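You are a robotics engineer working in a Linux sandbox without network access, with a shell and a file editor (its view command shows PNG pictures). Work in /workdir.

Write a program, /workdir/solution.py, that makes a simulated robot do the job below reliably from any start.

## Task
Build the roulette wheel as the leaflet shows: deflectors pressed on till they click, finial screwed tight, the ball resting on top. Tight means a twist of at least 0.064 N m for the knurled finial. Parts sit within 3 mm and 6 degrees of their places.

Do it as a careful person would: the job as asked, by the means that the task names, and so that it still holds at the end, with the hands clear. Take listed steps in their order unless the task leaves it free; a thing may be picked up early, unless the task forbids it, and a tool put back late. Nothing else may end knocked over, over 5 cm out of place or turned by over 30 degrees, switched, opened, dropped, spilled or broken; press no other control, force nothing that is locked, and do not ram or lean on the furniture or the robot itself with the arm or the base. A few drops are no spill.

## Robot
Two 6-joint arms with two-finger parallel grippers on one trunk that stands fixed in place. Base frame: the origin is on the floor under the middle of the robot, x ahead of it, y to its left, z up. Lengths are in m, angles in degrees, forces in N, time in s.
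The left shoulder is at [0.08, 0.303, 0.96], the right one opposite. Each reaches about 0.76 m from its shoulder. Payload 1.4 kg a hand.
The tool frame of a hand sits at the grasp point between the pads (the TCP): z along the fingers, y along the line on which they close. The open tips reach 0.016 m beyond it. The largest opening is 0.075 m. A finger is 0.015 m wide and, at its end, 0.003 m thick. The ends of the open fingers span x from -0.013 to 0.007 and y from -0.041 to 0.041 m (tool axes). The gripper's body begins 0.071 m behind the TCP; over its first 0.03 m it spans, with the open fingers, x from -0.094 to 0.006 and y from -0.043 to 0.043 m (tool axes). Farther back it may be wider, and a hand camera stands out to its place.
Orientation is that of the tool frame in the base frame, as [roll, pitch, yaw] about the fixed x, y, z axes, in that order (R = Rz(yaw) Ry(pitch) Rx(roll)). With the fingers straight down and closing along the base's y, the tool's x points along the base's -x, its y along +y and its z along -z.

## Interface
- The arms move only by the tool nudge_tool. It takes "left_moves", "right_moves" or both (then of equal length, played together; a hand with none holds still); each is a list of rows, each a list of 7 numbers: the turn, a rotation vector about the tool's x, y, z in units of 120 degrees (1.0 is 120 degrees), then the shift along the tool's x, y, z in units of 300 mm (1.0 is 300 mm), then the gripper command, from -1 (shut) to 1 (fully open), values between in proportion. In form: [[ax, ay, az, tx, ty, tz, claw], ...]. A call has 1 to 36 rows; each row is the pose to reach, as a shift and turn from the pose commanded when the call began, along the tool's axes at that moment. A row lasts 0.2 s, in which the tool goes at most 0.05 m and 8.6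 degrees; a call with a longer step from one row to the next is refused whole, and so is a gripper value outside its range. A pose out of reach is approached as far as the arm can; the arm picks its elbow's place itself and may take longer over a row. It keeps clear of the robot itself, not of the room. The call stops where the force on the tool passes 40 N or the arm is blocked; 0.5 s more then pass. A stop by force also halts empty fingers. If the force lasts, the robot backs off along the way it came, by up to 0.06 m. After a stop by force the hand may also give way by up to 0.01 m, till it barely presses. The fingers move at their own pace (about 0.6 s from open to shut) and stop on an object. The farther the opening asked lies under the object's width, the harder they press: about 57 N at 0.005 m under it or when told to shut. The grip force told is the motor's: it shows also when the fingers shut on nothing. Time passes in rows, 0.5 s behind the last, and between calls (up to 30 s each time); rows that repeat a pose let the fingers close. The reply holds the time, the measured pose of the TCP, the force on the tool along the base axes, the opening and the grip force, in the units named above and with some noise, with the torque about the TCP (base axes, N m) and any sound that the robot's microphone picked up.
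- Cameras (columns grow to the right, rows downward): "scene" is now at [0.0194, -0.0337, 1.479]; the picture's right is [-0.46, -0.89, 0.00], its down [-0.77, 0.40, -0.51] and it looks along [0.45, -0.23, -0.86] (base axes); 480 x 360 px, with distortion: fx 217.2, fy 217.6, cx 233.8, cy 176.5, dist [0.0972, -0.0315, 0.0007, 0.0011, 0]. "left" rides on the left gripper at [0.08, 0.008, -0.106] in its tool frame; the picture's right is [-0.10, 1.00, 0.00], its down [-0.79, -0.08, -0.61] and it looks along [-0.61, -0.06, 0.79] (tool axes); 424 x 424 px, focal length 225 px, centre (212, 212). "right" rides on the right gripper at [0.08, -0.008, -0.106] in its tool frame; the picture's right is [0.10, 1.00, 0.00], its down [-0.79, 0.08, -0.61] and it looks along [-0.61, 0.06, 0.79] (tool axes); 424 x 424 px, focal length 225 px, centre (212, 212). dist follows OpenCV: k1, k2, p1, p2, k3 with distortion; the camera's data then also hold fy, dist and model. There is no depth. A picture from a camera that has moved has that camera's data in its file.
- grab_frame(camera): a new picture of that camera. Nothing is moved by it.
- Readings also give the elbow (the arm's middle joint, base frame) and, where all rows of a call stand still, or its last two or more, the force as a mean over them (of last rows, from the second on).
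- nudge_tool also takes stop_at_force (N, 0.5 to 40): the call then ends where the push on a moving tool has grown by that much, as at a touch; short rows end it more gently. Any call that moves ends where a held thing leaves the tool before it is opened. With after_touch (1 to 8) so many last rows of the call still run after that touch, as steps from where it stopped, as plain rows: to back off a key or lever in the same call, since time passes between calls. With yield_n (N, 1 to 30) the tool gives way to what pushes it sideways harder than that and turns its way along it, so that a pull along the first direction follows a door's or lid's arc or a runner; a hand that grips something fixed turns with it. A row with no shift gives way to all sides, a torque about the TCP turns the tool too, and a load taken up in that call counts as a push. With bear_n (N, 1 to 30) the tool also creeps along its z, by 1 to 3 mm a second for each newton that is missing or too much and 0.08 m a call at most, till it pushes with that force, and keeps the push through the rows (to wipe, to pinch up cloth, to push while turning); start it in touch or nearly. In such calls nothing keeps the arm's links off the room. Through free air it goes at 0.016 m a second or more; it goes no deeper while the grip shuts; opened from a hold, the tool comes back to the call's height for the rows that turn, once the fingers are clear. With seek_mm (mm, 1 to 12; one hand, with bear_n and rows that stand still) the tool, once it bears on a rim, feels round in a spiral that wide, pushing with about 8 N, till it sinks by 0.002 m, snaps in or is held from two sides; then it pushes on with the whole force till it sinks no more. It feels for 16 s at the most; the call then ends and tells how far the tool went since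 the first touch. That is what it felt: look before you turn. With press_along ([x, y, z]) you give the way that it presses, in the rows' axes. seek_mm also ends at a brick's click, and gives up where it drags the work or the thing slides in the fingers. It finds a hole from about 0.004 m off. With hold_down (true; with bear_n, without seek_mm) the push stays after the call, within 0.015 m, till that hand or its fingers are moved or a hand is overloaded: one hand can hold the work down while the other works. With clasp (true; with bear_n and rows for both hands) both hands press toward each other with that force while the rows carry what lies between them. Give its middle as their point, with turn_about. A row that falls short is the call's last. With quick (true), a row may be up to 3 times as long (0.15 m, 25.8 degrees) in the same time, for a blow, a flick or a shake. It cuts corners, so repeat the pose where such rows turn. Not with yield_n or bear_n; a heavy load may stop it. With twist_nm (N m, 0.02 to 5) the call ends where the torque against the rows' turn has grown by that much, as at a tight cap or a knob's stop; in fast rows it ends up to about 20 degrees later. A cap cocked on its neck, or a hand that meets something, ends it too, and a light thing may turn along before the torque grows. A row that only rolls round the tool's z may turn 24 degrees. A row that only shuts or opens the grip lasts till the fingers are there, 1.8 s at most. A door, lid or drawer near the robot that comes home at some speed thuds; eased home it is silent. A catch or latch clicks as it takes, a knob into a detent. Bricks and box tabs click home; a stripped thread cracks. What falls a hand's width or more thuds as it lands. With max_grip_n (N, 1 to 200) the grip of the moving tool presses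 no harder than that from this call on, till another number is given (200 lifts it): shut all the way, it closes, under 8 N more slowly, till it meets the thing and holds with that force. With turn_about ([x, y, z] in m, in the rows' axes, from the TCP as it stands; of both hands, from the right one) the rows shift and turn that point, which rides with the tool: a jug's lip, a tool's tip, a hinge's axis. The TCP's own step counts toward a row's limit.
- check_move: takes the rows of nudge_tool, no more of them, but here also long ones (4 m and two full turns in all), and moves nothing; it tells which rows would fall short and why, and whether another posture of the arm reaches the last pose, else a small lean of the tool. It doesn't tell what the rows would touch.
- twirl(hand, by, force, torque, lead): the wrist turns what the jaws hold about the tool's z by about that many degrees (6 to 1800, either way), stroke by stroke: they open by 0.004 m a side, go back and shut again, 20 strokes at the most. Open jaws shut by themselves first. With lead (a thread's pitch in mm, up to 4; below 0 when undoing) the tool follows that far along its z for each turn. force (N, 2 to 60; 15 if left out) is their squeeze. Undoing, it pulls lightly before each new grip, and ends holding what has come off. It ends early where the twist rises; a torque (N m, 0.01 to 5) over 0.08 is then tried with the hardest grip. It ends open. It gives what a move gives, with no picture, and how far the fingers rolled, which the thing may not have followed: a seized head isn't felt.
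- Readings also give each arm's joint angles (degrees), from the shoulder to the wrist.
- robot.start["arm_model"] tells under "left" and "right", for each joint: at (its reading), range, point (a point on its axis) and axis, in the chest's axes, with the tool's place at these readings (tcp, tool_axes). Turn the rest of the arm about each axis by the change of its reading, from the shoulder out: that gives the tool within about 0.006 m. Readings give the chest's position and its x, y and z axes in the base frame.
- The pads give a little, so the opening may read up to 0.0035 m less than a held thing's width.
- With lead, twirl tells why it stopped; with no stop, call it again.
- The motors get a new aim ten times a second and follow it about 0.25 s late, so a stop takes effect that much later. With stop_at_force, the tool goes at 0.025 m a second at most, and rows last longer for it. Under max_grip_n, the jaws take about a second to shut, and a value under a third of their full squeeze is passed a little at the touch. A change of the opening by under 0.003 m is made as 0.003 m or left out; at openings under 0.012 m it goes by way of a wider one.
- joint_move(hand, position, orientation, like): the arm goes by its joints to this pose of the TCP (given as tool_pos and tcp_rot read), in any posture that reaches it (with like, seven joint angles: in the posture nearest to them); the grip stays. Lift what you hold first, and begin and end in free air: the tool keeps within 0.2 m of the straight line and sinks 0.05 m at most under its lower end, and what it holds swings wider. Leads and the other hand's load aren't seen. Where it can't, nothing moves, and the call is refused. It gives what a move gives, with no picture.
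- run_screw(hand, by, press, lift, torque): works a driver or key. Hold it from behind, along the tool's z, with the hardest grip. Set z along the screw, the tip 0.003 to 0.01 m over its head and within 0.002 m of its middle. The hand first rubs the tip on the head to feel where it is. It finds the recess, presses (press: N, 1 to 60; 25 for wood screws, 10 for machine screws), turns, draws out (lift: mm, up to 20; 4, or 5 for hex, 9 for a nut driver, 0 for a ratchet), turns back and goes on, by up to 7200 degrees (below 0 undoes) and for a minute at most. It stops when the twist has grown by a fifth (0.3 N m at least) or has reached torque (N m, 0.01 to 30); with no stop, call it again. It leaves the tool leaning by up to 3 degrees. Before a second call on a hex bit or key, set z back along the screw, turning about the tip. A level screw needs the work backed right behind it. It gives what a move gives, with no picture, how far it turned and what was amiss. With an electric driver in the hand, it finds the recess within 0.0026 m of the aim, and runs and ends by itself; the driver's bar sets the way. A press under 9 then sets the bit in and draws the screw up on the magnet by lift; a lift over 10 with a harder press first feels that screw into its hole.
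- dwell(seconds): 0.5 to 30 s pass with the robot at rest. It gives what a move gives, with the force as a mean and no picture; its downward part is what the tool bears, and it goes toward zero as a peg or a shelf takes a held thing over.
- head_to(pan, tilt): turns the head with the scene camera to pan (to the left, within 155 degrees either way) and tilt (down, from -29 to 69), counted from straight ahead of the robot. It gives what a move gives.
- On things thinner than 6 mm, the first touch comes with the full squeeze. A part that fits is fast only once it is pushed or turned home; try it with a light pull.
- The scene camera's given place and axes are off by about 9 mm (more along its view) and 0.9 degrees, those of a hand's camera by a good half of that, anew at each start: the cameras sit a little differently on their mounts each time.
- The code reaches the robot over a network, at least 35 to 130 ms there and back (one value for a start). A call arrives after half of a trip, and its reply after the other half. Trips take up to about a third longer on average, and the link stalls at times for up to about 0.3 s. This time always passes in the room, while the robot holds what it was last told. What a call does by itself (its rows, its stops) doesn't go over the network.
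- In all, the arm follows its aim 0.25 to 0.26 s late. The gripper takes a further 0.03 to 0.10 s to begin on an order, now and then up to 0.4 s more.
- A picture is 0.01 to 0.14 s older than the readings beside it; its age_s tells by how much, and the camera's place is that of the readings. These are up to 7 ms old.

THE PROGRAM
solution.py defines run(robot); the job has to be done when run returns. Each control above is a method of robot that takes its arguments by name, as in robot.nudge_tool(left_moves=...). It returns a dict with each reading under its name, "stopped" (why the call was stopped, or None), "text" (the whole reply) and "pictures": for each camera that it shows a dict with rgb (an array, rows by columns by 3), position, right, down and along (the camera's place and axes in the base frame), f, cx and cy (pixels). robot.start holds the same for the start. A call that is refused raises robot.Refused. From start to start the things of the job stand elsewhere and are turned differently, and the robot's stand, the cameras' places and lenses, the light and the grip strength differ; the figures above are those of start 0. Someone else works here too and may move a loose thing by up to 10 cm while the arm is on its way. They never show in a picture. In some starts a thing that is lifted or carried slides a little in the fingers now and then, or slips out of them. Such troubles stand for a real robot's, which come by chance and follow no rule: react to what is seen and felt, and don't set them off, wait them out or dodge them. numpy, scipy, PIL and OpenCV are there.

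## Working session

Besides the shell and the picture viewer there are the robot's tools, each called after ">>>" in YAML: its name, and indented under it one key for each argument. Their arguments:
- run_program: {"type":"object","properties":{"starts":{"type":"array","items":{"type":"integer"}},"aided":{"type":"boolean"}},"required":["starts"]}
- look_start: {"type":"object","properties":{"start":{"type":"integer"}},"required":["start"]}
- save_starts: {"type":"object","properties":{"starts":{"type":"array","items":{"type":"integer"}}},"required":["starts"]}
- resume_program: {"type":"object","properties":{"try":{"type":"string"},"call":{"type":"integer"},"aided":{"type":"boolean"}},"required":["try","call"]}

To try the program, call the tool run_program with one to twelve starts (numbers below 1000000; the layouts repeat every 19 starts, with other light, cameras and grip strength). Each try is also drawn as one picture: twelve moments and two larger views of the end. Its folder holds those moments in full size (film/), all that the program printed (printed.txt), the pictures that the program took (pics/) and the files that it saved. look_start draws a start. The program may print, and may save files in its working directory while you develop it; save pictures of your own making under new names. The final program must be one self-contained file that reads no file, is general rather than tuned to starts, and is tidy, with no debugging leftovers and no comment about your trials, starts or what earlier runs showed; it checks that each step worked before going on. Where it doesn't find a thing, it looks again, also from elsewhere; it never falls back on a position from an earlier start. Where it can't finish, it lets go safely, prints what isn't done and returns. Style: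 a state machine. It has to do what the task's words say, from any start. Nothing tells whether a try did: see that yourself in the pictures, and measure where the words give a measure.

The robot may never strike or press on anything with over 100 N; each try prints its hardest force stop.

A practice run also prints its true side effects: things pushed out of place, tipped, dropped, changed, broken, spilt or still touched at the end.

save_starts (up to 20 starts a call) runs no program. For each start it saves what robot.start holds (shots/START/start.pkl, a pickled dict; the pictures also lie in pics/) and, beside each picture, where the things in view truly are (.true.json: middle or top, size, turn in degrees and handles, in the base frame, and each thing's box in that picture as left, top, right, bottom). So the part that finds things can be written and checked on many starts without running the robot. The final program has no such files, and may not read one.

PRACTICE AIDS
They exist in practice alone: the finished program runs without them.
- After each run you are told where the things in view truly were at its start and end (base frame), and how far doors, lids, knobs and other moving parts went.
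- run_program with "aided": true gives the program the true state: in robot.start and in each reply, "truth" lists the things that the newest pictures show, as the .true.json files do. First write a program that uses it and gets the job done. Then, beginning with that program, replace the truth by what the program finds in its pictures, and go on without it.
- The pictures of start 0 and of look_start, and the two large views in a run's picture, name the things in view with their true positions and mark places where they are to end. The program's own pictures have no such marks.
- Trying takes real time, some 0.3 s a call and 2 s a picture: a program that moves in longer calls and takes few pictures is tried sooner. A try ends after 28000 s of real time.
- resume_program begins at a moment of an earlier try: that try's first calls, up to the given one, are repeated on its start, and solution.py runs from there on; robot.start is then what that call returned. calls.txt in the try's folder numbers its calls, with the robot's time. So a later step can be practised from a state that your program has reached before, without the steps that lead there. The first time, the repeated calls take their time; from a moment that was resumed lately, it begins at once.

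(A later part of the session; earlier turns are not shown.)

```bash
cd /workdir && cat src/c_models.py
```

```text
# ----------------------------------------------------------------- the kit, the leaflet, the hand

QUARTERS = np.arange(4) * math.pi / 2
PEG_RADIUS, PEG_TOP, SPINDLE_TOP = 104 * MM, 50.4 * MM, 124 * MM

DISH = Lathe((0, 0), (120, 0), (136, 15), (139, 40), (139, 60), (132, 65), (124.2, 62, 1),
             (122, 53), (87.5, 43.8, -1), (87.5, 8), (0, 8), sides=False)
SPINDLE = Lathe((0, 8), (5, 8), (5, 112), (3, 114), (3, 124), (0, 124), sides=False)
PEGS = [(Lathe((0, -1), (5.55, -1), (5.55, 0, 0), (0, 0)), pose(PEG_RADIUS * level(a) + PEG_TOP * UP))
        for a in QUARTERS]
BOWL = Shape(DISH, SPINDLE, *PEGS)
BARE_BOWL, PEGS_ALONE = Shape(DISH), Shape(*PEGS)
LEAFLET = Shape(Block(box((-210, 210), (-96.5, 96.5), (0,)) + box((-210, 210), (56.5,), (265,)), 0.02))

SPACER = Shape(Lathe((5.1, 0), (11, 0, 0), (11.1, 11.8, 0), (5.1, 11.4, -1)))
BEARING = Shape(Lathe((5, 0), (15, 0), (15, 10, 0), (11.9, 10, 0), (7.4, 10, 0), (4.9, 9.4, 0)))
WHEEL = Shape(Lathe((5, 0), (85, 0), (85, 10, 0), (48.5, 10, 0), (12.2, 10), (12.2, 34, 0), (5, 34, 0)))
CONE = Shape(Lathe((12.3, 0), (49, 0), (49, 2, 0), (18.3, 16, 0), (17.3, 28, 0), (12.3, 28, 0)))
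TURRET = Shape(Lathe((5.2, 0), (18.2, 0, 0), (18.2, 2, 0), (11, 7.4, 0), (11, 21), (14.5, 23.5), (14.5, 25, 0),
                     (5.2, 25, 0)))
CROSS = Shape(
    Lathe((5.4, 0), (11.4, 0, 0), (11.4, 10, 0), (5.4, 10, 0)),
    *[(Lathe((0, 10), (2.3, 10), (2.3, 38), (0, 38)), pose(5.3 * MM * UP, swing_onto(UP, level(a))))
      for a in QUARTERS + math.pi / 4],
    *[(Ball(4.5), pose(41.3 * MM * level(a) + 5.3 * MM * UP)) for a in QUARTERS + math.pi / 4])
COLLAR = Shape(Lathe((5.3, 0), (10, 0, 0), (10.2, 6.9, 0), (5.3, 6.7, 0)))
FINIAL = Shape(Lathe((3, 0), (13.1, 0, 0), (13.1, 17.4, 0), (9.2, 24, 0), (5.5, 24, 0), (0, 18), (0, 14), (3, 14)))
BALL = Shape((Ball(8.1, 1), at_mm(0, 0, 8)))
STAND = Shape(Lathe((0, 0), (16, 0), (16, 4, 0), (7.3, 4, 0), (7.3, 12, 0), (0, 9)))


def diamond(length, flank, width, height):
    return box((-length, length), (0,), (height,)) + box((-flank, flank), (-width, width), (height,))


DEFLECTOR = Shape(Block(diamond(12.7, 4.1, 6.2, 0) + diamond(12.7, 4.1, 6.2, 7) + diamond(9.3, 2.9, 4.4, 10.3)))

# The hand, in the tool's frame; a finger's y counts from its pad.
FULL_OPENING, TIP = 0.075, 0.016
FINGER = Block([(6.4, 0, 16), (6.4, 3, 16), (-7.2, 0, 16), (-7.2, 3, 16), (6, 7.5, -11), (6, 23, -48),
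                (9.4, 22, -56), (6, 0, -56), (-62, 0, -48), (-62, 20, -52)])
FINGER_LINES = np.array([[(5.8, 3.2, 13.4), (5.8, 6.8, -6.8)], [(5.8, 8.7, -13.8), (5.85, 21.25, -44.0)],
                         [(6.6, 22.45, -49.1), (9.0, 21.3, -54.2)], [(3.0, -0.4, 14.25), (-4.5, -0.2, 14.4)],
                         [(-9.6, -0.05, 11.75), (-40.3, 1.5, -23.4)]]) * MM
PALM_LINE = np.array([(4.4, -19, -75), (4.6, 34, -75)]) * MM
PALM = Block(box((-94, 6), (-46, 46), (-58, -101)), 8 * MM)
MOTOR = Block(box((-74, -14), (-30, 30), (-101, -200)), 15 * MM)
CAMERA = Block(box((103.5,), (-10, 10), (-124, -136)) + box((92,), (-24, 24), (-110, -140))
               + box((70,), (-28, 28), (-100, -140)), 8 * MM)
CAMERA_BAR = Block(box((-14, 80), (-12, 12), (-110, -122)), 10 * MM)


def sides(points, opening):
    """Points of one finger, for both fingers."""
    return [(points + [0, opening / 2, 0]) * [1, sign, 1] for sign in (1, -1)]


def hand_points(opening):
    return np.vstack(sides(FINGER.points, opening) + [b.points for b in (PALM, MOTOR, CAMERA, CAMERA_BAR)]
                     + [grid(np.arange(-80, 0, 14), np.arange(-35, 36, 14), [-68]) * MM])


@dataclass(eq=False)
class Thing:
    """A shape at a place: on the table, or relative to the arm or thing that carries it."""
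    shape: Shape
    place: np.ndarray = None
    carrier: object = None

    @property
    def pose(self):
        return self.carrier.pose @ self.place if self.carrier else self.place

    @property
    def centre(self):
        return apply(self.pose, self.shape.centre[None])[0]

    def local(self, points):
        T = self.pose
        return (points - pos(T)) @ axes(T)

    def hand_over(self, carrier):
        T = self.pose
        self.carrier, self.place = carrier, inv(carrier.pose) @ T if carrier else T


def clearance(points, things, enough=0.03):
    """The least distance from the things for each set of points, told up to `enough`."""
    least = np.full(points.shape[:-1], float(enough))
    for thing in things:
        near = norm(points - thing.centre) < thing.shape.reach + enough
        if near.any():
            least[near] = np.minimum(least[near], thing.shape.distance(thing.local(points[near])))
    return least.min(-1)


@dataclass(eq=False)
class Kind:
    """A kind of part, with the ways to hold it; lengths are given in mm."""
    name: str
    shape: Shape
    width: float
    low: float
    seat: float
    period: float = 10 * DEG
    yaws: tuple = tuple(np.arange(36) * 10 * DEG)

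    def __post_init__(self):
        self.width, self.low, self.seat = self.width * MM, self.low * MM, self.seat * MM
        self.height = self.shape.points[:, 2].max()
        self.yaw, self.pitch = grid(self.yaws, np.arange(-10, 56, 5) * DEG).T
        R, edge = hand_axes(self.yaw, self.pitch), 3 * MM * np.clip(self.pitch / (20 * DEG), -1, 1)
        rise = self.low + (6.8 * MM - abs(edge)) * abs(np.sin(self.pitch))
        self.grasps = pose(np.outer(rise, UP) - edge[:, None] * R[..., 0] - TIP * R[..., 2], R)
        self.family = np.unique(np.round([wrap(self.yaw + DEG, self.period), self.pitch], 3), axis=1,
                                return_inverse=True)[1]


KINDS = {kind.name: kind for kind in (
    Kind('deflector', DEFLECTOR, 12.4, 2.0, 50.2, math.pi, np.array([0, 180, 36, 144, -36, -144]) * DEG),
    Kind('spacer', SPACER, 22, 2.5, 8),
    Kind('bearing', BEARING, 30, 2.5, 20),
    Kind('wheel', WHEEL, 24.4, 16, 30),
    Kind('cone', CONE, 35, 18, 40),
    Kind('turret', TURRET, 28, 14, 68),
    Kind('cross', CROSS, 22.8, 2.5, 93, math.pi / 2, QUARTERS),
    Kind('collar', COLLAR, 20, 2.0, 103),
    Kind('finial', FINIAL, 26.2, 5, 110),
    Kind('ball', BALL, 16, 4.5, 132))}


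class Part(Thing):
    def __init__(self, kind):
        super().__init__(kind.shape)
        self.kind = kind
```

```bash
cd /workdir && cat src/d_vision.py
```

```text
# -------------------------------------------------------------------------------------- vision

def sample(image, pixels):
    """Bilinear values of an image at an array of (column, row) positions."""
    flat = pixels.reshape(-1, 2).astype(np.float32)
    padded = np.vstack([flat, np.zeros((-len(flat) % 1024 + 1024, 2), np.float32)]).reshape(-1, 1024, 2)
    values = cv2.remap(image, padded, None, cv2.INTER_LINEAR, borderMode=cv2.BORDER_REPLICATE)
    return values.reshape(padded.size // 2, -1)[:len(flat)].reshape(*pixels.shape[:-1], -1)


class View:
    """A picture with the pose of its pinhole camera."""

    def __init__(self, rgb, camera, focal, centre):
        self.image = rgb.astype(np.float32)
        self.camera, self.focal, self.centre = camera, focal, np.asarray(centre, float)
        self.open = np.zeros(rgb.shape[:2], np.uint8)
        self.open[3:-3, 3:-3] = 1
        self.fields = {}
        self.grain = 1.5 * np.median(np.abs(cv2.Laplacian(self.image, cv2.CV_32F))) / 4.5

    @property
    def eye(self):
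        return pos(self.camera)

    def project(self, points):
        local = (points - self.eye) @ axes(self.camera)
        return local[..., :2] / np.maximum(local[..., 2:], 1e-3) * self.focal + self.centre

    def land(self, pixels, height):
        """Where the rays of these pixels meet a level plane."""
        flat = (np.asarray(pixels, float) - self.centre) / self.focal
        rays = np.concatenate([flat, np.ones_like(flat[..., :1])], -1) @ axes(self.camera).T
        return self.eye + rays * (height - self.eye[2]) / np.minimum(rays[..., 2:], -1e-3)

    def cover(self, points, margin=2):
        """Leaves out the part of the picture that the convex hull of these points takes up."""
        hull = cv2.convexHull(np.int32(np.clip(self.project(points), -9999, 9999).round()))
        cv2.fillConvexPoly(self.open, hull, 0)
        cv2.polylines(self.open, [hull], True, 0, 2 * margin + 1)

    def shows(self, pixels):
        return sample(self.open, pixels)[..., 0] > 0

    def in_sight(self, points, others):
        seen = self.shows(self.project(points))
        for other in others:
            seen[seen] = ~other.shape.hides(other.local(points[seen]), other.local(self.eye))
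        return seen

    def field(self, blur):
        """The direction of the edge at each pixel, as its doubled angle, whatever the contrast."""
        if blur not in self.fields:
            gx, gy = (cv2.Sobel(self.image, cv2.CV_32F, *d, scale=0.125) for d in ((1, 0), (0, 1)))
            xx, yy, xy = dot(gx, gx), dot(gy, gy), dot(gx, gy)
            energy = cv2.GaussianBlur(xx + yy, (0, 0), 1.5) + 2 + 4 * self.grain ** 2
            angles = np.dstack([xx - yy, 2 * xy]) * (self.open / energy)[..., None]
            self.fields[blur] = cv2.GaussianBlur(angles.astype(np.float32), (0, 0), blur)
        return self.fields[blur]

    def outline(self, shape, T, others=(), every=2.5, whole=False):
        """The edges that the shape shows at this pose, in its own frame, `every` pixels apart."""
        eye = (self.eye - pos(T)) @ axes(T)
        edges = shape.edges(eye, every * norm(eye - shape.centre) / self.focal)
        return edges if whole else edges[self.in_sight(apply(T, edges[:, :3]), others)]

    def trace(self, edges, T):
        """Pixels and normals of the edges; a normal points to the brighter side, where known."""
        pixels = self.project(apply(T, edges[:, :3]))
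        along = unit(self.project(apply(T, edges[:, :3] + 1e-4 * edges[:, 3:6])) - pixels)
        return pixels, along[..., ::-1] * [1, -1] * np.where(edges[:, 6:] < 0, -1, 1)

    def agreement(self, pixels, normals, blur):
        """From -1 to 1: how well the picture's edges run along the given ones."""
        f, (x, y) = sample(self.field(blur), pixels), np.moveaxis(normals, -1, 0)
        return f[..., 0] * (x * x - y * y) + f[..., 1] * 2 * x * y

    def score(self, edges, T, blur=0.7):
        return self.agreement(*self.trace(edges, T), blur).sum(-1) / max(len(edges), 1)

    def score_shifts(self, edges, T, shifts, blur):
        normals = self.trace(edges, T)[1]
        pixels = self.project(apply(T, edges[:, :3]) + shifts[:, None])
        return self.agreement(pixels, normals, blur).sum(-1) / max(len(edges), 1)

    def edge_offsets(self, pixels, normals, sided, reach):
        """How far along each normal the likeliest edge lies, and its strength."""
        span = np.arange(-reach - 1.5, reach + 1.51, 0.25)
        line = pixels[:, None] + span[:, None] * normals[:, None]
        across = normals[:, None, ::-1] * [1, -1]
        profile = sum(sample(self.image, line + k * across) for k in (-1, 0, 1)) / 3
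        change, span = profile[:, 6:] - profile[:, :-6], span[3:-3]
        strength = np.where(sided[:, None] & (change.sum(-1) < 0), 0, norm(change))
        peak = np.zeros(strength.shape, bool)
        peak[:, 2:-2] = (strength[:, 2:-2] >= strength[:, 1:-3]) & (strength[:, 2:-2] > strength[:, 3:-1])
        best = np.argmax(peak * np.sqrt(strength) * np.exp(-0.5 * (span / (0.8 * reach)) ** 2), 1)
        rows, found = np.arange(len(best)), best > 0
        a, b, c = (strength[rows, np.maximum(best, 2) + k] for k in (-2, 0, 2))
        return span[best] + 0.5 * np.clip(0.5 * (a - c) / np.minimum(a - 2 * b + c, -1e-6), -1, 1), b * found

    def equations(self, edges, T, reach):
        """Linear equations for the step that lays the edges on the picture's."""
        pixels, normals = self.trace(edges, T)
        offsets, strength = self.edge_offsets(pixels, normals, edges[:, 6] != 0, reach)
        points = apply(T, edges[:, :3])
        depth = (points - self.eye) @ self.camera[:3, 2]
        slope = np.column_stack([self.focal * normals, -dot(normals, pixels - self.centre)])
        slope = (slope / depth[:, None]) @ axes(self.camera).T
        weights = strength ** 2 / (strength ** 2 + (4 + 4 * self.grain) ** 2)
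        return np.hstack([slope, np.cross(points - pos(T), slope)]), offsets, weights


@dataclass
class Fit:
    pose: np.ndarray
    covariance: np.ndarray
    score: float
    count: int


def fit(sights, start, prior, covariance, reaches, others=(), noise=0.5):
    """Refines a pose on the edges in (view, shape) pairs, from a prior pose and its covariance."""
    T, known = start, np.linalg.inv(covariance)
    total = known
    for reach in reaches:
        outlines = [(view, view.outline(shape, T, others)) for view, shape in sights]
        if sum(len(edges) for _, edges in outlines) < 8:
            return Fit(start, covariance, 0.0, 0)
        J, offsets, weights = map(np.concatenate, zip(*[view.equations(edges, T, reach)
                                                        for view, edges in outlines if len(edges)]))
        step = np.zeros(6)
        for scale in np.linspace(1, 0.3, 4) * reach:
            w = weights / (1 + ((offsets - J @ step) / scale) ** 2) / noise ** 2
            total = known + (J.T * w) @ J
            step = np.linalg.solve(total, J.T @ (w * offsets) + known @ gap(prior, T))
        T = moved(T, step)
    score = sum(view.score(edges, T) * len(edges) for view, edges in outlines) / len(J)
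    return Fit(T, np.linalg.inv(total), float(score), len(J))


def search(view, shape, prior, covariance, others=(), count=1200):
    """The pose that fits best within the prior's spread: draws, keeps the best and draws round them."""
    size = view.focal * shape.reach / norm(view.eye - pos(prior))
    edges = view.outline(shape, prior, others, every=np.clip(size / 15, 2, 9))
    if len(edges) < 8:
        return Fit(prior, covariance, 0.0, 0)
    draws = np.random.default_rng(0).multivariate_normal(np.zeros(6), covariance, count, method='eigh')
    blur = float(np.clip(view.focal * math.sqrt(np.trace(covariance[:2, :2])) / norm(view.eye - pos(prior)) / 5, 1, 3))
    kept = np.zeros((1, 6))
    for scale in (1.6, 0.5, 0.2, 0.08):
        tried = np.resize(kept, draws.shape) + scale * draws
        scores = view.score(edges, moved(prior, tried), round(max(1, blur * min(2 * scale, 1))))
        kept = tried[np.argsort(-scores)[:count // 40]]
    return fit([(view, shape)], moved(prior, kept[0]), prior, covariance, (2.5, 1.5, 1.5), others)


def misreading(eye, thing):
    """The covariance of what a picture gets wrong about a thing, above all a small one's distance."""
    ray = thing.centre - eye
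    blur = 0.3 * norm(ray) / 225
    covariance = variances(spread(blur, blur / thing.shape.reach))
    covariance[:3, :3] += np.outer(ray, ray) * (blur / thing.shape.reach) ** 2
    return covariance


def variances(*sigmas):
    return np.diag(np.hstack(sigmas) ** 2)


def standing(shift, turn):
    """The covariance of a pose that rests flat on the table."""
    return variances([shift, shift, 0.2 * MM, 0.1 * DEG, 0.1 * DEG, turn])


def camera_of(picture):
    R = np.column_stack([picture['right'], picture['down'], picture['along']])
    return pose(picture['position'], Rotation.from_matrix(R).as_matrix())


def head_view(picture):
    f, centre = picture['f'], np.array([picture['cx'], picture['cy']]) - 0.5
    lens = np.array([[f, 0, centre[0]], [0, picture.get('fy', f), centre[1]], [0, 0, 1]])
    square = np.array([[f, 0, centre[0]], [0, f, centre[1]], [0, 0, 1]])
    rgb = cv2.undistort(picture['rgb'], lens, np.asarray(picture.get('dist', np.zeros(5))), None, square)
    return View(rgb, camera_of(picture), f, centre)


def fit_mount(nominal, shots):
    """The camera's pose on the hand, from the fingers' edges in (picture, opening) pairs."""
    sights = []
    for picture, opening in shots:
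        lines = np.vstack(sides(FINGER_LINES, opening) + [PALM_LINE[None]])
        view = View(picture['rgb'], np.eye(4), picture['f'], (picture['cx'] - 0.5, picture['cy'] - 0.5))
        sights.append((view, Shape(Wire(apply(inv(nominal), lines)))))
    shifts = grid(steps(9 * MM, MM), steps(9 * MM, MM), steps(24 * MM, 1.5 * MM))
    scores = sum(view.score_shifts(view.outline(shape, np.eye(4), every=7), np.eye(4), shifts, 1.5)
                 for view, shape in sights[:3])
    found = fit(sights, pose(shifts[scores.argmax()]), np.eye(4), variances(spread(8 * MM, 0.4 * DEG)),
                (3, 2, 1.5, 1.5))
    return nominal @ inv(found.pose), found.score


def orange(colours):
    """From 0 to 1: how much a colour is that of light wood or brass."""
    r, g, b = np.moveaxis(colours, -1, 0)
    return np.clip(np.minimum((g - b) / (r + 25) / 0.15, (r - g) / (r + 25) / 0.12), 0, 1) * np.clip(r / 70, 0, 1)


def spot_bowl(view):
    """The bowl in a picture from afar: a ring of light wood, dark within and without."""
    places = grid(np.arange(0.1, 1.0, 0.008), np.arange(-1.0, 1.0, 0.008), [TABLE])
    places = places[view.shows(view.project(places))]
    wood = (orange(view.image) * view.open).astype(np.float32)

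    def share(radius, height):
        ring = radius * level(np.arange(24) * math.pi / 12) + height * UP
        return sample(wood, view.project(places[:, None] + ring)).mean((1, 2))

    scores = share(0.106, 0.052) - (share(0.06, 0.045) + share(0.155, 0.06)) / 2
    T = pose(places[scores.argmax()])
    found = fit([(view, BOWL)], T, T, variances([0.03, 0.03, 2 * MM], [0.01] * 3), (3, 2, 1.5))
    return pos(found.pose), scores.max()


def spot_leaflet(view, bowl):
    """The leaflet behind the bowl: a bright leaning rectangle that faces it."""
    light = np.log(view.image.min(-1) + 20).astype(np.float32)
    u, v = grid(np.linspace(-1, 1, 9), np.linspace(-1, 1, 7)).T
    rim = np.maximum(abs(u), abs(v)) == 1

    def face(grow):
        up = 0.5 + v[rim] * (0.5 + grow / 0.306)
        return np.column_stack([u[rim] * (0.21 + grow), 0.153 * up - 0.0965, 0.265 * up])

    def contrast(T, width):
        inner, outer = (sample(light, view.project(apply(T, face(g))))[..., 0] for g in (-width, width))
        return np.clip(inner - outer, -0.3, 0.8).mean(-1)

    yaw, aside, back = grid(heading(bowl) - math.pi / 2 + steps(100, 4) * DEG,
                            steps(0.21, 0.015), np.arange(0.24, 0.44, 0.015)).T
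    T = upright(bowl + aside[:, None] * level(yaw) + back[:, None] * level(yaw + math.pi / 2), yaw)
    best = T[contrast(T, 0.016).argmax()]
    for size, width in ((0.005, 0.009), (0.002, 0.005)):
        x, y, yaw = grid(steps(4, 1), steps(4, 1), steps(4, 1)).T * size
        T = moved(best, np.column_stack([x, y, 0 * x, 0 * x, 0 * x, 4 * yaw]))
        scores = contrast(T, width)
        best = T[scores.argmax()]
    return best, scores.max()
```

```bash
cd /workdir && cat src/e_arm.py src/f_bench.py src/h_handling.py
```

```text
# --------------------------------------------------------------------------- calibration and arms

class Trouble(Exception):
    """A step did not work out as planned."""


class Calibration:
    """A Kalman filter over the errors of both arms' readings and the places of the things seen.

    An arm's errors: six joint offsets, shift and tilt of its base, the give of three joints under
    weight, a step in the tool's frame, and what is left over in each joint at the present posture.
    """
    LEFT_OVER = np.full(6, 0.12 * DEG)
    SIGMAS = np.hstack([np.array([0.8, 0.6, 0.6, 1.5, 1.3, 4]) * DEG, [5 * MM] * 3, [0.3 * DEG, 0.5 * DEG],
                        [0.001, 0.002, 0.003], spread(0.8 * MM, 0.25 * DEG), LEFT_OVER])
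    SIZE = len(SIGMAS)

    def __init__(self):
        self.errors = np.zeros((2, self.SIZE))
        self.errors[:, 10:14] = -0.7 * DEG, 0.0008, 0, 0.0055
        self.things = []
        self.covariance = variances(self.SIGMAS, self.SIGMAS)

    def span(self, item):
        if isinstance(item, Thing):
            return 2 * self.SIZE + 6 * self.things.index(item) + np.arange(6)
        return item.index * self.SIZE + np.arange(self.SIZE)

    def put(self, thing, T, covariance):
        """Starts afresh with a thing at about this pose."""
        if thing not in self.things:
            self.things.append(thing)
            self.covariance = np.pad(self.covariance, (0, 6))
        span = self.span(thing)
        thing.carrier, thing.place = None, T
        self.covariance[span], self.covariance[:, span] = 0, 0
        self.covariance[np.ix_(span, span)] = covariance

    def hand(self, arm, q, errors=None):
        """The true pose of the tool at these angles of the joints."""
        e = self.errors[arm.index] if errors is None else errors
        bent = q + e[..., :6] + e[..., 20:]
        bent[..., 1:4] += e[..., 11:14] * arm.chain.weight_torques(q)[..., 1:4]
        base = pose(arm.chain.base + e[..., 6:9], rot(e[..., 9:11] @ np.eye(2, 3))) @ pose(-arm.chain.base)
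        return base @ arm.chain.forward(bent) @ pose(e[..., 14:17], rot(e[..., 17:20]))

    def drift(self, arm, travel):
        """What was left over at the last posture fades as the joints move on."""
        keep, rest = math.exp(-travel / (40 * DEG)), self.span(arm)[-6:]
        self.errors[arm.index, -6:] *= keep
        self.covariance[rest] *= keep
        self.covariance[:, rest] *= keep
        self.covariance[rest, rest] += (1 - keep ** 2) * self.LEFT_OVER ** 2

    def slopes(self, arm, thing):
        """How a thing seems to step, seen from this arm's hand, with each of the unknowns."""
        hands = self.hand(arm, arm.links, self.errors[arm.index] + 1e-5 * np.eye(self.SIZE))
        slopes = np.zeros((6, len(self.covariance)))
        slopes[:, self.span(arm)] = gap(arm.pose @ inv(hands) @ thing.pose, thing.pose).T / 1e-5
        slopes[:, self.span(thing)] = np.eye(6)
        return slopes

    def doubt(self, arm, thing):
        """How far from its pose a thing may seem to be, in a picture from this arm."""
        slopes = self.slopes(arm, thing)
        return slopes @ self.covariance @ slopes.T + misreading(pos(arm.pose @ arm.mount), thing)

    def correct(self, change):
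        self.errors += change[:2 * self.SIZE].reshape(2, -1)
        for thing, step in zip(self.things, change[2 * self.SIZE:].reshape(-1, 6)):
            if thing.place is not None and not thing.carrier:
                thing.place = moved(thing.place, step)

    def learn(self, arm, thing, found):
        """Takes in a fit that began from the thing's pose and its doubt."""
        doubt, seen = self.doubt(arm, thing), inv(arm.pose) @ found.pose
        gain = self.covariance @ self.slopes(arm, thing).T @ np.linalg.inv(doubt)
        self.correct(gain @ gap(arm.pose @ seen, thing.pose))
        self.covariance -= gain @ (doubt - found.covariance) @ gain.T


class Arm:
    """One arm: its readings, its command, its camera, and its moves in true poses."""
    ROW_SHIFT, ROW_TURN, MOST_ROWS = 0.04, 7.5 * DEG, 36
    PLAY = np.array([0.14, 0, 0, 0, 0.09, 0.04]) * DEG
    STIFFNESS = np.array([80, 80, 80, 10, 10, 10])
    DEAD = PLAY + np.array([0.14, 0.32, 0.18, 0.14, 0.16, 0.18]) * DEG

    def __init__(self, robot, side, calibration):
        self.robot, self.side, self.calibration = robot, side, calibration
        self.index, self.sign = (0, 1) if side == 'left' else (1, -1)
        self.chain = Chain(np.add(robot.start['chest position'], [0.06, 0.3 * self.sign, 0]))
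        self.q, self.play = None, np.zeros(6)
        self.take(robot.start)
        self.command, self.sag, self.taken_up = self.read, np.zeros(6), np.zeros(6)
        self.claw = 1.0
        self.held = None
        self.mount = self.first_mount = inv(self.read) @ camera_of(robot.start['pictures'][side])

    def take(self, reply):
        self.reply = reply
        turn = Rotation.from_euler('xyz', reply[self.side + '_tcp_rot'], degrees=True)
        self.read = pose(reply[self.side + '_tool_pos'], turn.as_matrix())
        self.opening = reply[self.side + '_gripper_width']
        self.force = np.array(reply[self.side + '_force'])
        before, self.q = self.q, self.chain.inverse(self.read)
        if before is not None:
            self.play = np.clip(self.play - (self.q - before), -self.PLAY, self.PLAY)
            self.calibration.drift(self, norm(self.q - before))

    @property
    def links(self):
        """The joints' angles, which trail the motors' by their play."""
        return self.q + self.play

    @property
    def pose(self):
        return self.calibration.hand(self, self.links)

    def joints_for(self, T):
        """The joints' angles at which the tool has this true pose."""
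        read = T @ inv(self.pose) @ self.read
        for _ in range(3):
            q = self.chain.inverse(read)
            read = T @ inv(self.calibration.hand(self, q)) @ self.chain.forward(q)
        return self.chain.inverse(read)

    def reaches(self, T):
        """The joints' slack at true poses."""
        return self.chain.slack(self.joints_for(T))

    def send(self, commands, touching=False, **options):
        """Runs through commanded poses, a row each.  In free air, notes how the joints sag."""
        for first in range(0, len(commands), self.MOST_ROWS):
            batch = np.array(commands[first:first + self.MOST_ROWS])
            relative = inv(self.command) @ batch
            rows = np.column_stack([rotvec(axes(relative)) / (120 * DEG), pos(relative) / 0.3,
                                    np.full(len(batch), self.claw)])
            self.take(self.robot.nudge_tool(**{self.side + '_moves': rows.tolist()}, **options))
            for turn in np.diff(self.chain.inverse(np.array([self.command, *batch])), axis=0):
                self.taken_up = np.clip(self.taken_up + turn, -self.DEAD, self.DEAD)
            self.command = batch[-1]
            if self.reply['stopped']:
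                self.command = self.read
                return False
        if not touching:
            self.sag += 0.7 * (self.chain.inverse(self.command) - self.links - self.taken_up - self.sag)
        return True

    def eased(self, path, pace=1.0):
        """The poses of path(0..1) in rows that begin and end gently."""
        fine = gap(path(np.linspace(0, 1, 21)[1:]), path(np.linspace(0, 1, 21)[:-1]))
        rows = 20 * max(norm(fine[:, :3]).max() / self.ROW_SHIFT, norm(fine[:, 3:]).max() / self.ROW_TURN) / pace
        speeds = np.ones(max(1, math.ceil(rows)))
        if len(speeds) > 1:
            speeds = np.hstack([0.4, speeds, 0.5, 0.15])
        return path(np.cumsum(speeds) / speeds.sum())

    def swing(self, goal, pace=1.0):
        """Goes to a posture, straight in the joints' space."""
        q = self.chain.inverse(self.command)
        if not self.send(self.eased(lambda u: self.chain.forward(q + np.outer(u, goal + self.sag - q)), pace)):
            raise Trouble(f'the {self.side} arm was stopped: {self.reply["stopped"]}')

    def glide(self, command, pace=1.0, **options):
        """Moves the commanded pose in a straight line."""
        step = gap(command, self.command)
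        return self.send(self.eased(lambda u: moved(self.command, np.outer(u, step)), pace), **options)

    def line(self, T, pace=0.3, push=(0, 0, 0), **options):
        """Takes the tool straight to a true pose, there to push with the fingertips by a force."""
        goal = self.joints_for(T)
        take_up = np.clip(self.taken_up + 3 * (goal - self.links), -self.DEAD, self.DEAD)
        give = np.hstack([push, np.cross(TIP * T[:3, 2], push)]) @ self.chain.jacobian(goal) / self.STIFFNESS
        return self.glide(self.chain.forward(goal + self.sag + take_up + give), pace, **options)

    def miss(self, T):
        """How far the fingertips are from a pose; height counts less, a degree as a millimetre."""
        tips = pose([0, 0, TIP])
        step = gap(T @ tips, self.pose @ tips)
        return max(norm(step[:2]), abs(step[2]) / 1.5, norm(step[3:] * [1, 1, 0.5]) * 0.7 * MM / DEG)

    def settle(self, T, within=0.7 * MM, tries=7):
        """Moves and corrects till the soft joints have truly brought the tool to a pose."""
        for _ in range(tries):
            if self.miss(T) < within:
                break
            self.line(T)

    def set_opening(self, opening, **options):
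        self.claw = float(np.clip(2 * opening / FULL_OPENING - 1, -1, 1))
        self.send([self.command] * 2, touching=True, **options)

    def picture(self):
        return self.robot.grab_frame(camera=self.side)['pictures'][self.side]

    def view(self, picture=None):
        """A picture of the hand's camera, with the hand itself left out."""
        picture, T = picture or self.picture(), self.pose
        view = View(picture['rgb'], T @ self.mount, picture['f'], (picture['cx'] - 0.5, picture['cy'] - 0.5))
        for corners in sides(FINGER.corners, self.opening) + [PALM.corners]:
            view.cover(apply(T, corners))
        return view

    def clearance(self, T, things, opening=None, floor=0.0, enough=0.03):
        """How near the hand, with what it holds, comes to the things at true poses."""
        points = hand_points(self.opening if opening is None else opening)
        if self.held:
            points = np.vstack([points, apply(self.held.place, self.held.shape.points)])
        points = apply(T, points)
        return np.minimum(clearance(points, things, enough), points[..., 2].min(-1) - TABLE - floor)


# ------------------------------------------------------------------------- the bench and its motions

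class Bench:
    """What is known of the table, and the moves and looks that do not touch anything."""
    PARKED = np.array([55, -20, 100, 80, 0, 0]) * DEG

    def __init__(self, robot):
        self.robot = robot
        self.calibration = Calibration()
        self.arms = [Arm(robot, side, self.calibration) for side in ('right', 'left')]
        self.bowl, self.leaflet = Thing(BOWL), Thing(LEAFLET)
        self.parts = []
        self.working = None
        self.calibrated = set()

    def things(self, *without):
        """All that stands on the table."""
        return [thing for thing in [self.bowl, self.leaflet] + self.parts
                if thing.place is not None and thing not in without and thing.carrier not in self.arms]

    # ---- moving through the air

    def parking(self, arm):
        return self.PARKED * [arm.sign, 1, 1, 1, 1, 1]

    def use(self, arm):
        """One arm works at a time; the other waits out of the way."""
        if self.working not in (None, arm):
            self.travel(self.working, self.calibration.hand(self.working, self.parking(self.working)))
        self.working = arm

    def detours(self, arm, T):
        """Postures above a pose and nearer to the shoulder, with what each costs."""
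        up, back = grid([0, 0.03, 0.07, 0.12, 0.18], [0, 0.03, 0.08, 0.16]).T
        inward = -level(heading(pos(T) - arm.chain.base))
        q = arm.joints_for(pose(pos(T) + np.outer(up, UP) + np.outer(back, inward), axes(T)))
        usable = arm.chain.slack(q) > min(2 * DEG, arm.chain.slack(q[0]) - 1e-6)
        return q[usable], (up + 1.3 * back)[usable]

    def travel(self, arm, goal, margin=0.022, pace=1.0):
        """Takes the hand to a true pose, over and round whatever is in the way."""
        self.use(arm)
        things = self.things()

        def room(q):
            return arm.clearance(self.calibration.hand(arm, q), things, floor=0.025)

        def is_free(a, b, least):
            count = 3 + int(abs(b - a).max() / (2.5 * DEG))
            return np.all(room(np.linspace(a, b, count)) > least)

        (exits, exit_costs), (entries, entry_costs) = self.detours(arm, arm.pose), self.detours(arm, goal)
        first, last = exits[0], entries[0]
        if arm.chain.slack(last) < 0:
            raise Trouble('a pose is out of reach')
        near_start, near_goal = (min(margin, room(q) - 2 * MM) for q in (first, last))
        short = norm(pos(goal) - pos(arm.pose)) < 0.08
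        if is_free(first, last, min(near_start, near_goal) if short else margin):
            return arm.swing(last, pace=pace)
        exit_room, entry_room = room(exits), room(entries)
        for k in np.argsort(np.add.outer(exit_costs, entry_costs), axis=None):
            i, j = divmod(k, len(entries))
            if (min(exit_room[i], entry_room[j]) > margin and is_free(first, exits[i], near_start)
                    and is_free(entries[j], last, near_goal) and is_free(exits[i], entries[j], margin)):
                for q in [exits[i]] * bool(i) + [entries[j]] * bool(j):
                    arm.swing(q, pace)
                return arm.swing(last, pace)
        raise Trouble('no free way for the hand')

    # ---- looking

    def viewpoints(self, arm, target, distance, yaw=None, pitch=0.0, aim=18 * DEG):
        """Hand poses from which the camera sees the target below the fingers, the best first."""
        radial = heading(target - arm.chain.base)
        turn, tip, farther = grid(steps(100, 10) * DEG, np.arange(0, 61, 6) * DEG, [1, 1.2, 1.5, 2]).T
        R = hand_axes(radial + turn, tip)
        ray = np.array([-math.sin(aim), 0, math.cos(aim)])
        T = pose(target - np.einsum('nij,nj->ni', R, pos(arm.mount) + np.outer(distance * farther, ray)), R)
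        cost = abs(wrap(radial + turn - (radial if yaw is None else yaw))) + 2 * abs(tip - pitch) + 3 * farther
        order = np.argsort(cost)
        for k in order[arm.reaches(T[order]) > 6 * DEG]:
            if arm.clearance(T[k], self.things(), floor=0.02) > 0.02:
                yield T[k]

    def look_at(self, arm, target, distance, **wishes):
        for T in self.viewpoints(arm, target, distance, **wishes):
            self.travel(arm, T)
            return arm.view()
        raise Trouble('no place to look from')

    def accept(self, arm, view, thing, found, least):
        """Takes a fit into the calibration, if it is good and no great surprise."""
        step = gap(found.pose, thing.pose)
        surprise = step @ np.linalg.solve(self.calibration.doubt(arm, thing), step)
        trace('see', getattr(getattr(thing, 'kind', 0), 'name', 'bowl'), found.score, found.count, surprise, step / spread(MM, DEG))
        if found.score < least or found.count < 15 or surprise > 45:
            return False
        self.calibration.learn(arm, thing, found)
        view.camera = arm.pose @ arm.mount
        return True

    def see_bowl(self, arm, view):
        prior, doubt = self.bowl.pose, self.calibration.doubt(arm, self.bowl)
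        others = [part for part in self.parts if part.carrier]
        start = search(view, BARE_BOWL, prior, doubt, others).pose
        play = min(3 * math.sqrt(doubt[5, 5]), math.pi / 4)
        if play > 1.5 * DEG:
            turns = start @ upright((0, 0, 0), steps(play, 0.25 * DEG))
            start = turns[view.score(view.outline(PEGS_ALONE, start, whole=True), turns, 1).argmax()]
        return self.accept(arm, view, self.bowl, fit([(view, BOWL)], start, prior, doubt, (2, 1.5), others), 0.7)

    def see_part(self, arm, view, part):
        found = search(view, part.shape, part.pose, self.calibration.doubt(arm, part), self.things(part))
        return self.accept(arm, view, part, found, 0.4)

    def see_held(self, arm, view):
        """Finds how the part lies between the fingers."""
        part, turn = arm.held, np.kron(np.eye(2), axes(arm.pose))
        prior = arm.pose @ part.gripped
        play = turn @ variances(np.array([1.5, 0.4, 0.8]) * MM, np.array([0.4, 2, 1.5]) * DEG) @ turn.T
        doubt = play + misreading(view.eye, part)
        found = search(view, part.shape, prior, doubt)
        part.place = inv(arm.pose) @ moved(prior, play @ np.linalg.solve(doubt, gap(found.pose, prior)))
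        trace('held', found.score, found.count, gap(part.place, part.gripped) / spread(MM, DEG))
        return found.score

    def park(self):
        """Takes both arms up and aside, before anything is known of the table."""
        for arm in self.arms:
            arm.glide(raised(arm.read, max(1.04 - arm.read[2, 3], 0.001)))
            arm.swing(self.parking(arm))

    def find_bowl(self):
        """Finds the bowl and the leaflet with the head's camera."""
        self.use(None)
        first = self.robot.start['head pan, tilt'][0]
        for turn in (0, -30, 30, -60, 60):
            view = self.head_look(first + turn, 50)
            place, score = spot_bowl(view)
            if score > 0.5:
                leaflet, contrast = spot_leaflet(view, place)
                if contrast > 0.25:
                    self.leaflet.place = leaflet
                    self.calibration.put(self.bowl, upright([*place[:2], TABLE], heading(leaflet[:, 0])),
                                         standing(0.015, 12 * DEG))
                    return
        raise Trouble('the bowl and the leaflet were not found')

    def head_look(self, pan, tilt):
        self.robot.head_to(pan=float(pan), tilt=float(tilt))
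        return head_view(self.robot.grab_frame(camera='scene')['pictures']['scene'])

    def calibrate(self, arm):
        """Finds the camera's place on the hand and the arm's errors, from looks into the bowl."""
        self.use(arm)
        centre = pos(self.bowl.pose) + 0.05 * UP
        radial, shots, stands = heading(centre - arm.chain.base), [], []
        for turn, pitch, distance in ((0, 10, 0.27), (-50, 10, 0.24), (50, 10, 0.24), (0, 30, 0.23)):
            goal = next(self.viewpoints(arm, centre, distance, radial + turn * DEG, pitch * DEG), None)
            if goal is not None:
                self.travel(arm, goal)
                shots.append((arm.picture(), arm.opening))
                stands.append((arm.q, arm.play))
        arm.mount, score = fit_mount(arm.first_mount, shots)
        before, seen = (self.calibration.errors.copy(), self.calibration.covariance.copy()), []
        for (picture, _), (arm.q, arm.play) in zip(shots, stands):
            self.calibration.drift(arm, math.inf)
            seen.append(self.see_bowl(arm, arm.view(picture)))
        if score < 0.4 or len(seen) < 2 or not all(seen):
            self.calibration.errors, self.calibration.covariance = before
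            raise Trouble(f'the {arm.side} camera did not see the bowl where it was')
        self.calibrated.add(arm)


# ------------------------------------------------------------------------------------- handling

class Handler(Bench):
    """Picks parts up and sets them down."""
    GAP = 7 * MM

    def grasp_costs(self, arm, part, T, lift, gap=GAP, without=()):
        """What each grasp costs for the part at a pose and up to `lift` above; infinite if it fails."""
        kind, hands = part.kind, T @ part.kind.grasps
        slack = np.minimum(arm.reaches(hands), arm.reaches(raised(hands, lift)))
        usable = slack > 5 * DEG
        room = np.zeros(len(hands))
        for height in (0, 0.02):
            points = apply(raised(hands[usable], height), hand_points(kind.width + 2 * gap))
            body = points[:, 2 * len(FINGER.points):]
            things = self.things(part, *without)
            room[usable] = np.minimum(clearance(points, things, 0.012), body[..., 2].min(-1) - TABLE - 6 * MM)
            usable[usable] = (room[usable] > 0) & (points[..., 2].min(-1) > TABLE)
        cost = (abs(kind.pitch) + 2 * np.maximum(-kind.pitch, 0) + np.maximum(25 * DEG - slack, 0)
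                + 0.1 * abs(arm.joints_for(hands)[:, 5]) + 100 * np.maximum(6 * MM - room, 0))
        return np.where(usable, cost, np.inf)

    def pick(self, arm, part, grasp):
        kind = part.kind
        self.travel(arm, raised(part.pose @ grasp, kind.height - kind.low + 0.03))
        arm.set_opening(kind.width + 2 * self.GAP + 4 * MM)
        for height in (kind.height - kind.low + 6 * MM, 3 * MM, 0):
            if not self.see_part(arm, arm.view(), part) and height > 3 * MM:
                raise Trouble(f'the {kind.name} is not where it was')
            arm.settle(raised(part.pose @ grasp, height), within=0.8 * MM + height / 5)
            trace('settled', gap(arm.pose, raised(part.pose @ grasp, height)) / spread(MM, DEG))
        self.see_part(arm, arm.view(), part)
        arm.set_opening(0)
        step = gap(inv(arm.pose) @ part.pose, inv(grasp))
        trace('gripped', arm.opening / MM, arm.reply[arm.side + '_gripper_force'], step / spread(MM, DEG))
        part.carrier, arm.held = arm, part
        part.place = part.gripped = moved(inv(grasp), step * [1, 0, 1, 0, 1, 0])
        arm.line(raised(arm.pose, 0.04))
        self.see_held(arm, arm.view())

    def align(self, arm, goal, height):
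        """Brings the held part to a height over a pose in the bowl's frame, by sight."""
        view = arm.view()
        self.see_held(arm, view)
        self.see_bowl(arm, view)
        T = raised(self.bowl.pose @ goal @ inv(arm.held.place), height)
        arm.settle(T, within=0.5 * MM + height / 20)
        trace('aligned', height / MM, gap(arm.pose, T) / spread(MM, DEG))

    def release(self, arm, gap=4 * MM):
        part = arm.held
        arm.set_opening(arm.opening + 2 * gap)
        part.hand_over(self.bowl)
        arm.held = None
```

```bash
cd /workdir && for f in env rec aid x4 x6 x10 zoom t24; do echo "### $f"; cat dev/$f.py; done; cat dev/g.sh; ls runs | tail -20
```

```text
### env
import glob,pickle,json,sys,time
for _f in sorted(glob.glob('/workdir/src/[a-y]_*.py')): exec(compile(open(_f).read(),_f,'exec'))
np.set_printoptions(linewidth=200,suppress=True,precision=2)
def canvas(view,s=1): return cv2.resize(np.uint8(view.image[...,::-1]),None,fx=s,fy=s,interpolation=cv2.INTER_CUBIC)
def draw(im,view,shape,T,s=1,col=(0,255,0),others=(),r=0,every=2.5):
    e=view.outline(shape,T,others,every)
    for u in view.trace(e,T)[0]: cv2.circle(im,tuple(np.int32(np.round((u+0.5)*s-0.5))),r,col,-1)
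def sheet(L,n,name='z'):
    L=list(L); L+=[np.zeros_like(L[0])]*(-len(L)%n)
    cv2.imwrite(f'/workdir/pics/{name}.png',np.vstack([np.hstack(L[k:k+n]) for k in range(0,len(L),n)]))
### rec

import pickle, time, traceback
np.set_printoptions(linewidth=200,suppress=True,precision=2)
class Rec:
    """records every call"""
    def __init__(s,robot): s.r=robot; s.start=robot.start; s.Refused=robot.Refused; s.log=[]; s.tag=None
    def __getattr__(s,name):
        def call(**kw):
            rep=getattr(s.r,name)(**kw); s.log.append((name,kw,rep,s.tag)); return rep
        return call
    def save(s,extra=None): pickle.dump((s.start,s.log,extra),open('log.pkl','wb'))
import atexit
### aid

NAMES={'white spacer':'spacer','ball bearing':'bearing','numbered wheel':'wheel','wooden cone':'cone','brass turret':'turret','cross handle':'cross','red collar':'collar','roulette ball':'ball','knurled finial':'finial','diamond deflector':'deflector'}
def truth_now(robot):
    return robot.log[-1][2].get('truth') or []
def show_truth(robot,b,arm,name):
    arm.picture(); T=truth_now(robot); bw=[t for t in T if 'bowl' in t['name']]
    for t in T:
        if name in t['name'] and (not bw or norm(np.subtract(t['centre'],bw[0]['centre'])[:2])<0.15):
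            if bw:
                B=upright([*bw[0]['centre'][:2],TABLE],bw[0]['yaw']*DEG); print('  TRUTH',t['name'],(np.array(t['centre'])-pos(B))@axes(B)*1e3,'yaw',t['yaw']-bw[0]['yaw'],'tilt',t['tilt'])
            else: print('  TRUTH abs',t['name'],t['centre'],t['yaw'],t['tilt'])
def setup(robot):
    b=Handler(robot); b.park(); b.find_bowl(); T=truth_now(robot); R,L=b.arms
    for arm in ([R] if pos(b.bowl.pose)[1]<-0.15 else [R,L]):
        try: b.calibrate(arm)
        except Trouble as e: print(e); b.find_bowl(); T=truth_now(robot); b.calibrate(arm)
    tb=[t for t in T if 'bowl' in t['name']][0]; b.W=W=b.bowl.pose@inv(upright([*tb['centre'][:2],TABLE],tb['yaw']*DEG))
    for t in T:
        if t['name'] in NAMES:
            p=Part(KINDS[NAMES[t['name']]]); b.parts.append(p)
            b.calibration.put(p,W@upright([*t['centre'][:2],TABLE+(0.010 if p.kind.name=='ball' else 0)],t['yaw']*DEG),standing(3*MM,2*DEG if p.kind.period>0.2 else 0.1*DEG))
    return b
def plan(b,arm,part,seat,lift,gap=4*MM,without=(),only=None):
    k=part.kind; c1=b.grasp_costs(arm,part,part.pose,0.05); c2=b.grasp_costs(arm,part,b.bowl.pose@seat,lift,gap,without)
    C=np.where(k.family[:,None]==k.family,c1[:,None]+2*c2,np.inf)
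    if only is not None: C[~only]=np.inf
    i,j=np.unravel_index(C.argmin(),C.shape)
    if not np.isfinite(C[i,j]): return None
    return C[i,j],k.grasps[i],seat@k.grasps[j]@inv(k.grasps[i]),k.yaw[i]/DEG,k.pitch[i]/DEG
def down(b,arm,goal,heights,**kw):
    for h in heights:
        T=raised(b.bowl.pose@goal@inv(arm.held.place),h*MM); arm.line(T,pace=0.25,touching=True,**kw)
        trace('down',h,gap(arm.pose,T)/spread(MM,DEG),arm.force,arm.reply['stopped'],heard(arm))
def heard(arm):
    return {k:v for k,v in arm.reply.items() if 'sound' in k or 'hear' in k} or ''
def off(b,arm,goal): return gap(arm.held.pose,b.bowl.pose@goal)/spread(MM,DEG)
def hand(b,arm,goal,h): return raised(b.bowl.pose@goal@inv(arm.held.place),h)
def extra(arm): return [l for l in arm.reply['text'].split('\n') if ': [' not in l and '_gripper' not in l and 'clock' not in l]
def fetch(robot,b,arm,part,seat,lift,**kw):
    for n in range(3):
        c,g,goal,y,pi=plan(b,arm,part,seat,lift,**kw); trace('PLAN',part.kind.name,c,y,pi)
        try: b.pick(arm,part,g); return goal
        except Trouble as e:
            print('MOVED',e); b.look_at(arm,pos(part.pose),0.3)
            t=min([t for t in truth_now(robot) if NAMES.get(t['name'])==part.kind.name],key=lambda t:norm(t['centre']-pos(part.pose)))
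            b.calibration.put(part,b.W@upright([*t['centre'][:2],TABLE+(0.010 if part.kind.name=='ball' else 0)],t['yaw']*DEG),standing(3*MM,2*DEG if part.kind.period>0.2 else 0.1*DEG))
### x4

def off(b,arm,goal): return gap(arm.held.pose,b.bowl.pose@goal)/spread(MM,DEG)
def hand(b,arm,goal,h): return raised(b.bowl.pose@goal@inv(arm.held.place),h)
def run(robot):
    robot=Rec(robot)
    try:
        b=setup(robot); arm=b.arms[0]
        done=[]
        for peg in QUARTERS:
            seat=pose(PEG_RADIUS*level(peg)+KINDS['deflector'].seat*UP)
            P=[(plan(b,arm,p,seat,0.05,3*MM),p) for p in b.parts if p.kind.name=='deflector' and p not in done]
            if not P: break
            (c,g,goal,y,pi),part=min([p for p in P if p[0]],key=lambda p:p[0][0]); done.append(part); trace('PLAN',c,y,pi)
            b.pick(arm,part,g)
            b.travel(arm,hand(b,arm,goal,0.04))
            for h in (20,12): b.align(arm,goal,h*MM)
            for attempt in range(8):
                b.align(arm,goal,7.5*MM)
                arm.line(hand(b,arm,goal,1*MM),touching=True); o=off(b,arm,goal); trace('TOUCH',o,arm.force)
                snap=False
                if norm(o[:2])<1.8:
                    for d in range(10,90,10):
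                        arm.line(hand(b,arm,goal,-d*MM),touching=True); snap=bool(heard(arm)); trace('PRESS',d,off(b,arm,goal),arm.force,heard(arm))
                        if snap or arm.force[2]>22: break
                if snap: break
                arm.line(hand(b,arm,goal,9*MM))
            arm.line(hand(b,arm,goal,0),touching=True); T=hand(b,arm,goal,0.04)
            b.release(arm,3*MM); arm.line(T)
        show_truth(robot,b,arm,'defl')
        for name in ('spacer','bearing','wheel','cone','turret','cross','collar'):
            part=[p for p in b.parts if p.kind.name==name][0]; k=part.kind; seat=pose(k.seat*UP); top=SPINDLE_TOP-k.seat
            free=max(0,0.058-TIP-k.low-k.seat)
            c,g,goal,y,pi=plan(b,arm,part,raised(seat,free),top-free+0.02); goal=raised(goal,-free); trace('PLAN',name,c,y,pi)
            b.pick(arm,part,g)
            b.travel(arm,hand(b,arm,goal,top+0.03))
            for h in (12,3): b.align(arm,goal,top+h*MM)
            for h in [top-6*MM,top-16*MM]+list(np.linspace(top-26*MM,free,4) if top>0.03 else [0]):
                arm.line(hand(b,arm,goal,h),touching=True); trace('DOWN',h/MM,off(b,arm,goal),arm.force,heard(arm))
            T=hand(b,arm,goal,top+0.02); b.release(arm); trace('OPEN',heard(arm)); part.place=goal; arm.line(T); show_truth(robot,b,arm,name)
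    except Exception: traceback.print_exc()
    print('cpu',time.process_time())
    robot.save(); print(' '*1600)
### x6

def run(robot):
    robot=Rec(robot)
    try:
        b=setup(robot); arm=b.arms[0]
        for name in ('spacer','bearing','wheel','cone','turret','cross','collar'):
            part=[p for p in b.parts if p.kind.name==name][0]; k=part.kind; seat=pose(k.seat*UP); top=SPINDLE_TOP-k.seat
            free=max(0,0.056-TIP-k.low-k.seat)
            goal=raised(fetch(robot,b,arm,part,raised(seat,free),top-free+0.02),-free)
            b.travel(arm,hand(b,arm,goal,top+0.03))
            for h in (12,3): b.align(arm,goal,top+h*MM)
            for h in [top-6*MM,top-10*MM,top-13*MM,top-16*MM]+list(np.linspace(top-26*MM,free,3) if top>0.03 else [0])+([-0.004] if not free else []):
                arm.line(hand(b,arm,goal,h),touching=True); trace('DOWN',h/MM,off(b,arm,goal),arm.force,heard(arm))
            T=hand(b,arm,goal,top+0.02); b.release(arm); trace('OPEN',heard(arm)); part.place=goal; arm.line(T); show_truth(robot,b,arm,name)
        part=[p for p in b.parts if p.kind.name=='finial'][0]; k=part.kind; seat=pose(k.seat*UP); top=SPINDLE_TOP-k.seat
        goal=fetch(robot,b,arm,part,seat,0.04); b.travel(arm,hand(b,arm,goal,top+0.03))
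        for h in (12,3): b.align(arm,goal,top+h*MM)
        for h in (10,6,3,0):
            arm.line(hand(b,arm,goal,h*MM),touching=True); trace('DOWN',h,off(b,arm,goal),arm.force,heard(arm))
        show_truth(robot,b,arm,'finial'); arm.line(hand(b,arm,goal,5*MM),touching=True)
        print('CALLS',len(robot.log))
        for n in range(8):
            arm.take(robot.twirl(hand='right',by=360,force=20,torque=0.1,lead=1.0)); trace('TWIRL',off(b,arm,goal),arm.force,arm.opening,arm.reply['clock'],extra(arm)); show_truth(robot,b,arm,'finial')
    except Exception: traceback.print_exc()
    print('cpu',time.process_time())
    robot.save(); print(' '*1600)
### x10

def run(robot):
    robot=Rec(robot); out=[]
    try:
        b=Handler(robot); b.park(); R,L=b.arms
        def cal(arm):
            try: b.calibrate(arm)
            except Trouble as e: print(e); b.find_bowl(); b.calibrate(arm)
        b.find_bowl(); head=pos(b.bowl.pose).copy(); T0=truth_now(robot)
        cal(R)
        for x,y in ((0.27,0.08),(0.25,-0.1),(-0.22,-0.08),(-0.22,0.13),(-0.42,0.16),(-0.42,-0.06)):
            P=apply(b.bowl.pose,np.array([[x,y,0]]))[0]
            arm=R if norm((P-R.chain.base)[:2])<0.66 or norm(P-R.chain.base)<norm(P-L.chain.base) else L
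            if arm not in b.calibrated: cal(arm)
            b.travel(arm,next(T for T in b.viewpoints(arm,P,0.26) if T[2,3]>TABLE+0.1)); pic=arm.picture()
            out.append(dict(pic=pic,side=arm.side,hand=arm.pose,mount=arm.mount,opening=arm.opening,bowl=b.bowl.pose,leaflet=b.leaflet.pose,truth=truth_now(robot),target=P))
        b.use(None); b.head_look(-30 if head[1]<-0.15 else 0,50)
        pickle.dump((out,T0,truth_now(robot)),open('survey.pkl','wb'))
    except Exception: traceback.print_exc()
    print(' '*1600)
### zoom
import sys,cv2,numpy as np
run=sys.argv[1]; half=int(sys.argv[2]); L=[]
for n in sys.argv[3:]:
    import glob
    im=cv2.imread(glob.glob(f'/workdir/runs/{run}/pics/{int(n):03d}_*.png')[0])
    if half: im=im[180-half:180+half,218-half:218+half]
    im=cv2.resize(im[::-1,::-1],(400,400),interpolation=cv2.INTER_CUBIC); cv2.putText(im,n,(3,15),0,0.5,(0,255,0)); L.append(im)
L+=[L[0]*0]*(-len(L)%4 if len(L)>4 else 0)
cv2.imwrite('/workdir/pics/z.png',np.vstack([np.hstack(L[k:k+4]) for k in range(0,len(L),4)]))
### t24
exec(open('/workdir/dev/env.py').read())
L=[]
for run in ('026_start3','024_start2'):
    st,log,_=pickle.load(open(f'/workdir/runs/{run}/log.pkl','rb'))
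    p=[r['pictures']['scene'] for n,kw,r,_ in log if n=='grab_frame' and 'scene' in r['pictures']][0]
    v=head_view(p); xs=np.arange(1.1,0,-0.002); ys=np.arange(0.6,-1.0,-0.002)
    P=grid(xs,ys,[TABLE]).reshape(len(xs),len(ys),3); im=np.uint8(np.clip(sample(v.image,v.project(P))*1.6,0,255))[...,::-1].copy()
    for x in np.arange(0,1.1,0.1):
        for y in np.arange(-0.9,0.6,0.1): cv2.circle(im,(int((0.6-y)/0.002),int((1.1-x)/0.002)),1,(0,255,0),-1)
        cv2.putText(im,f'{x:.1f}',(0,int((1.1-x)/0.002)),0,0.4,(0,255,255))
    for y in np.arange(-0.8,0.6,0.2): cv2.putText(im,f'{y:.1f}',(int((0.6-y)/0.002)-10,12),0,0.4,(0,255,255))
    if run[:3]=='026':
        r=log[-2][2]; T=pose(r['right_tool_pos'],Rotation.from_euler('xyz',r['right_tcp_rot'],degrees=True).as_matrix()); c=apply(T,np.array([[0.103,-0.008,-0.124]]))[0]; print(c)
        cv2.circle(im,(int((0.6-c[1])/0.002),int((1.1-c[0])/0.002)),5,(0,0,255),1)
    L.append(im)
sheet(L,2)
#!/bin/bash
d=$(ls -d /workdir/runs/* | tail -1); [ -n "$2" ] && d=$(ls -d /workdir/runs/*$2 | tail -1)
grep -E "$1" $d/printed.txt | cut -c1-${W:-170}
019_start4
020_start4
021_start4
022_start4
023_start2
024_start2
025_start2
026_start3
027_start3
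028_start3
029_start19
029_start20
029_start21
029_start22
029_start23
029_start24
029_start25
029_start26
029_start27
029_start28
```

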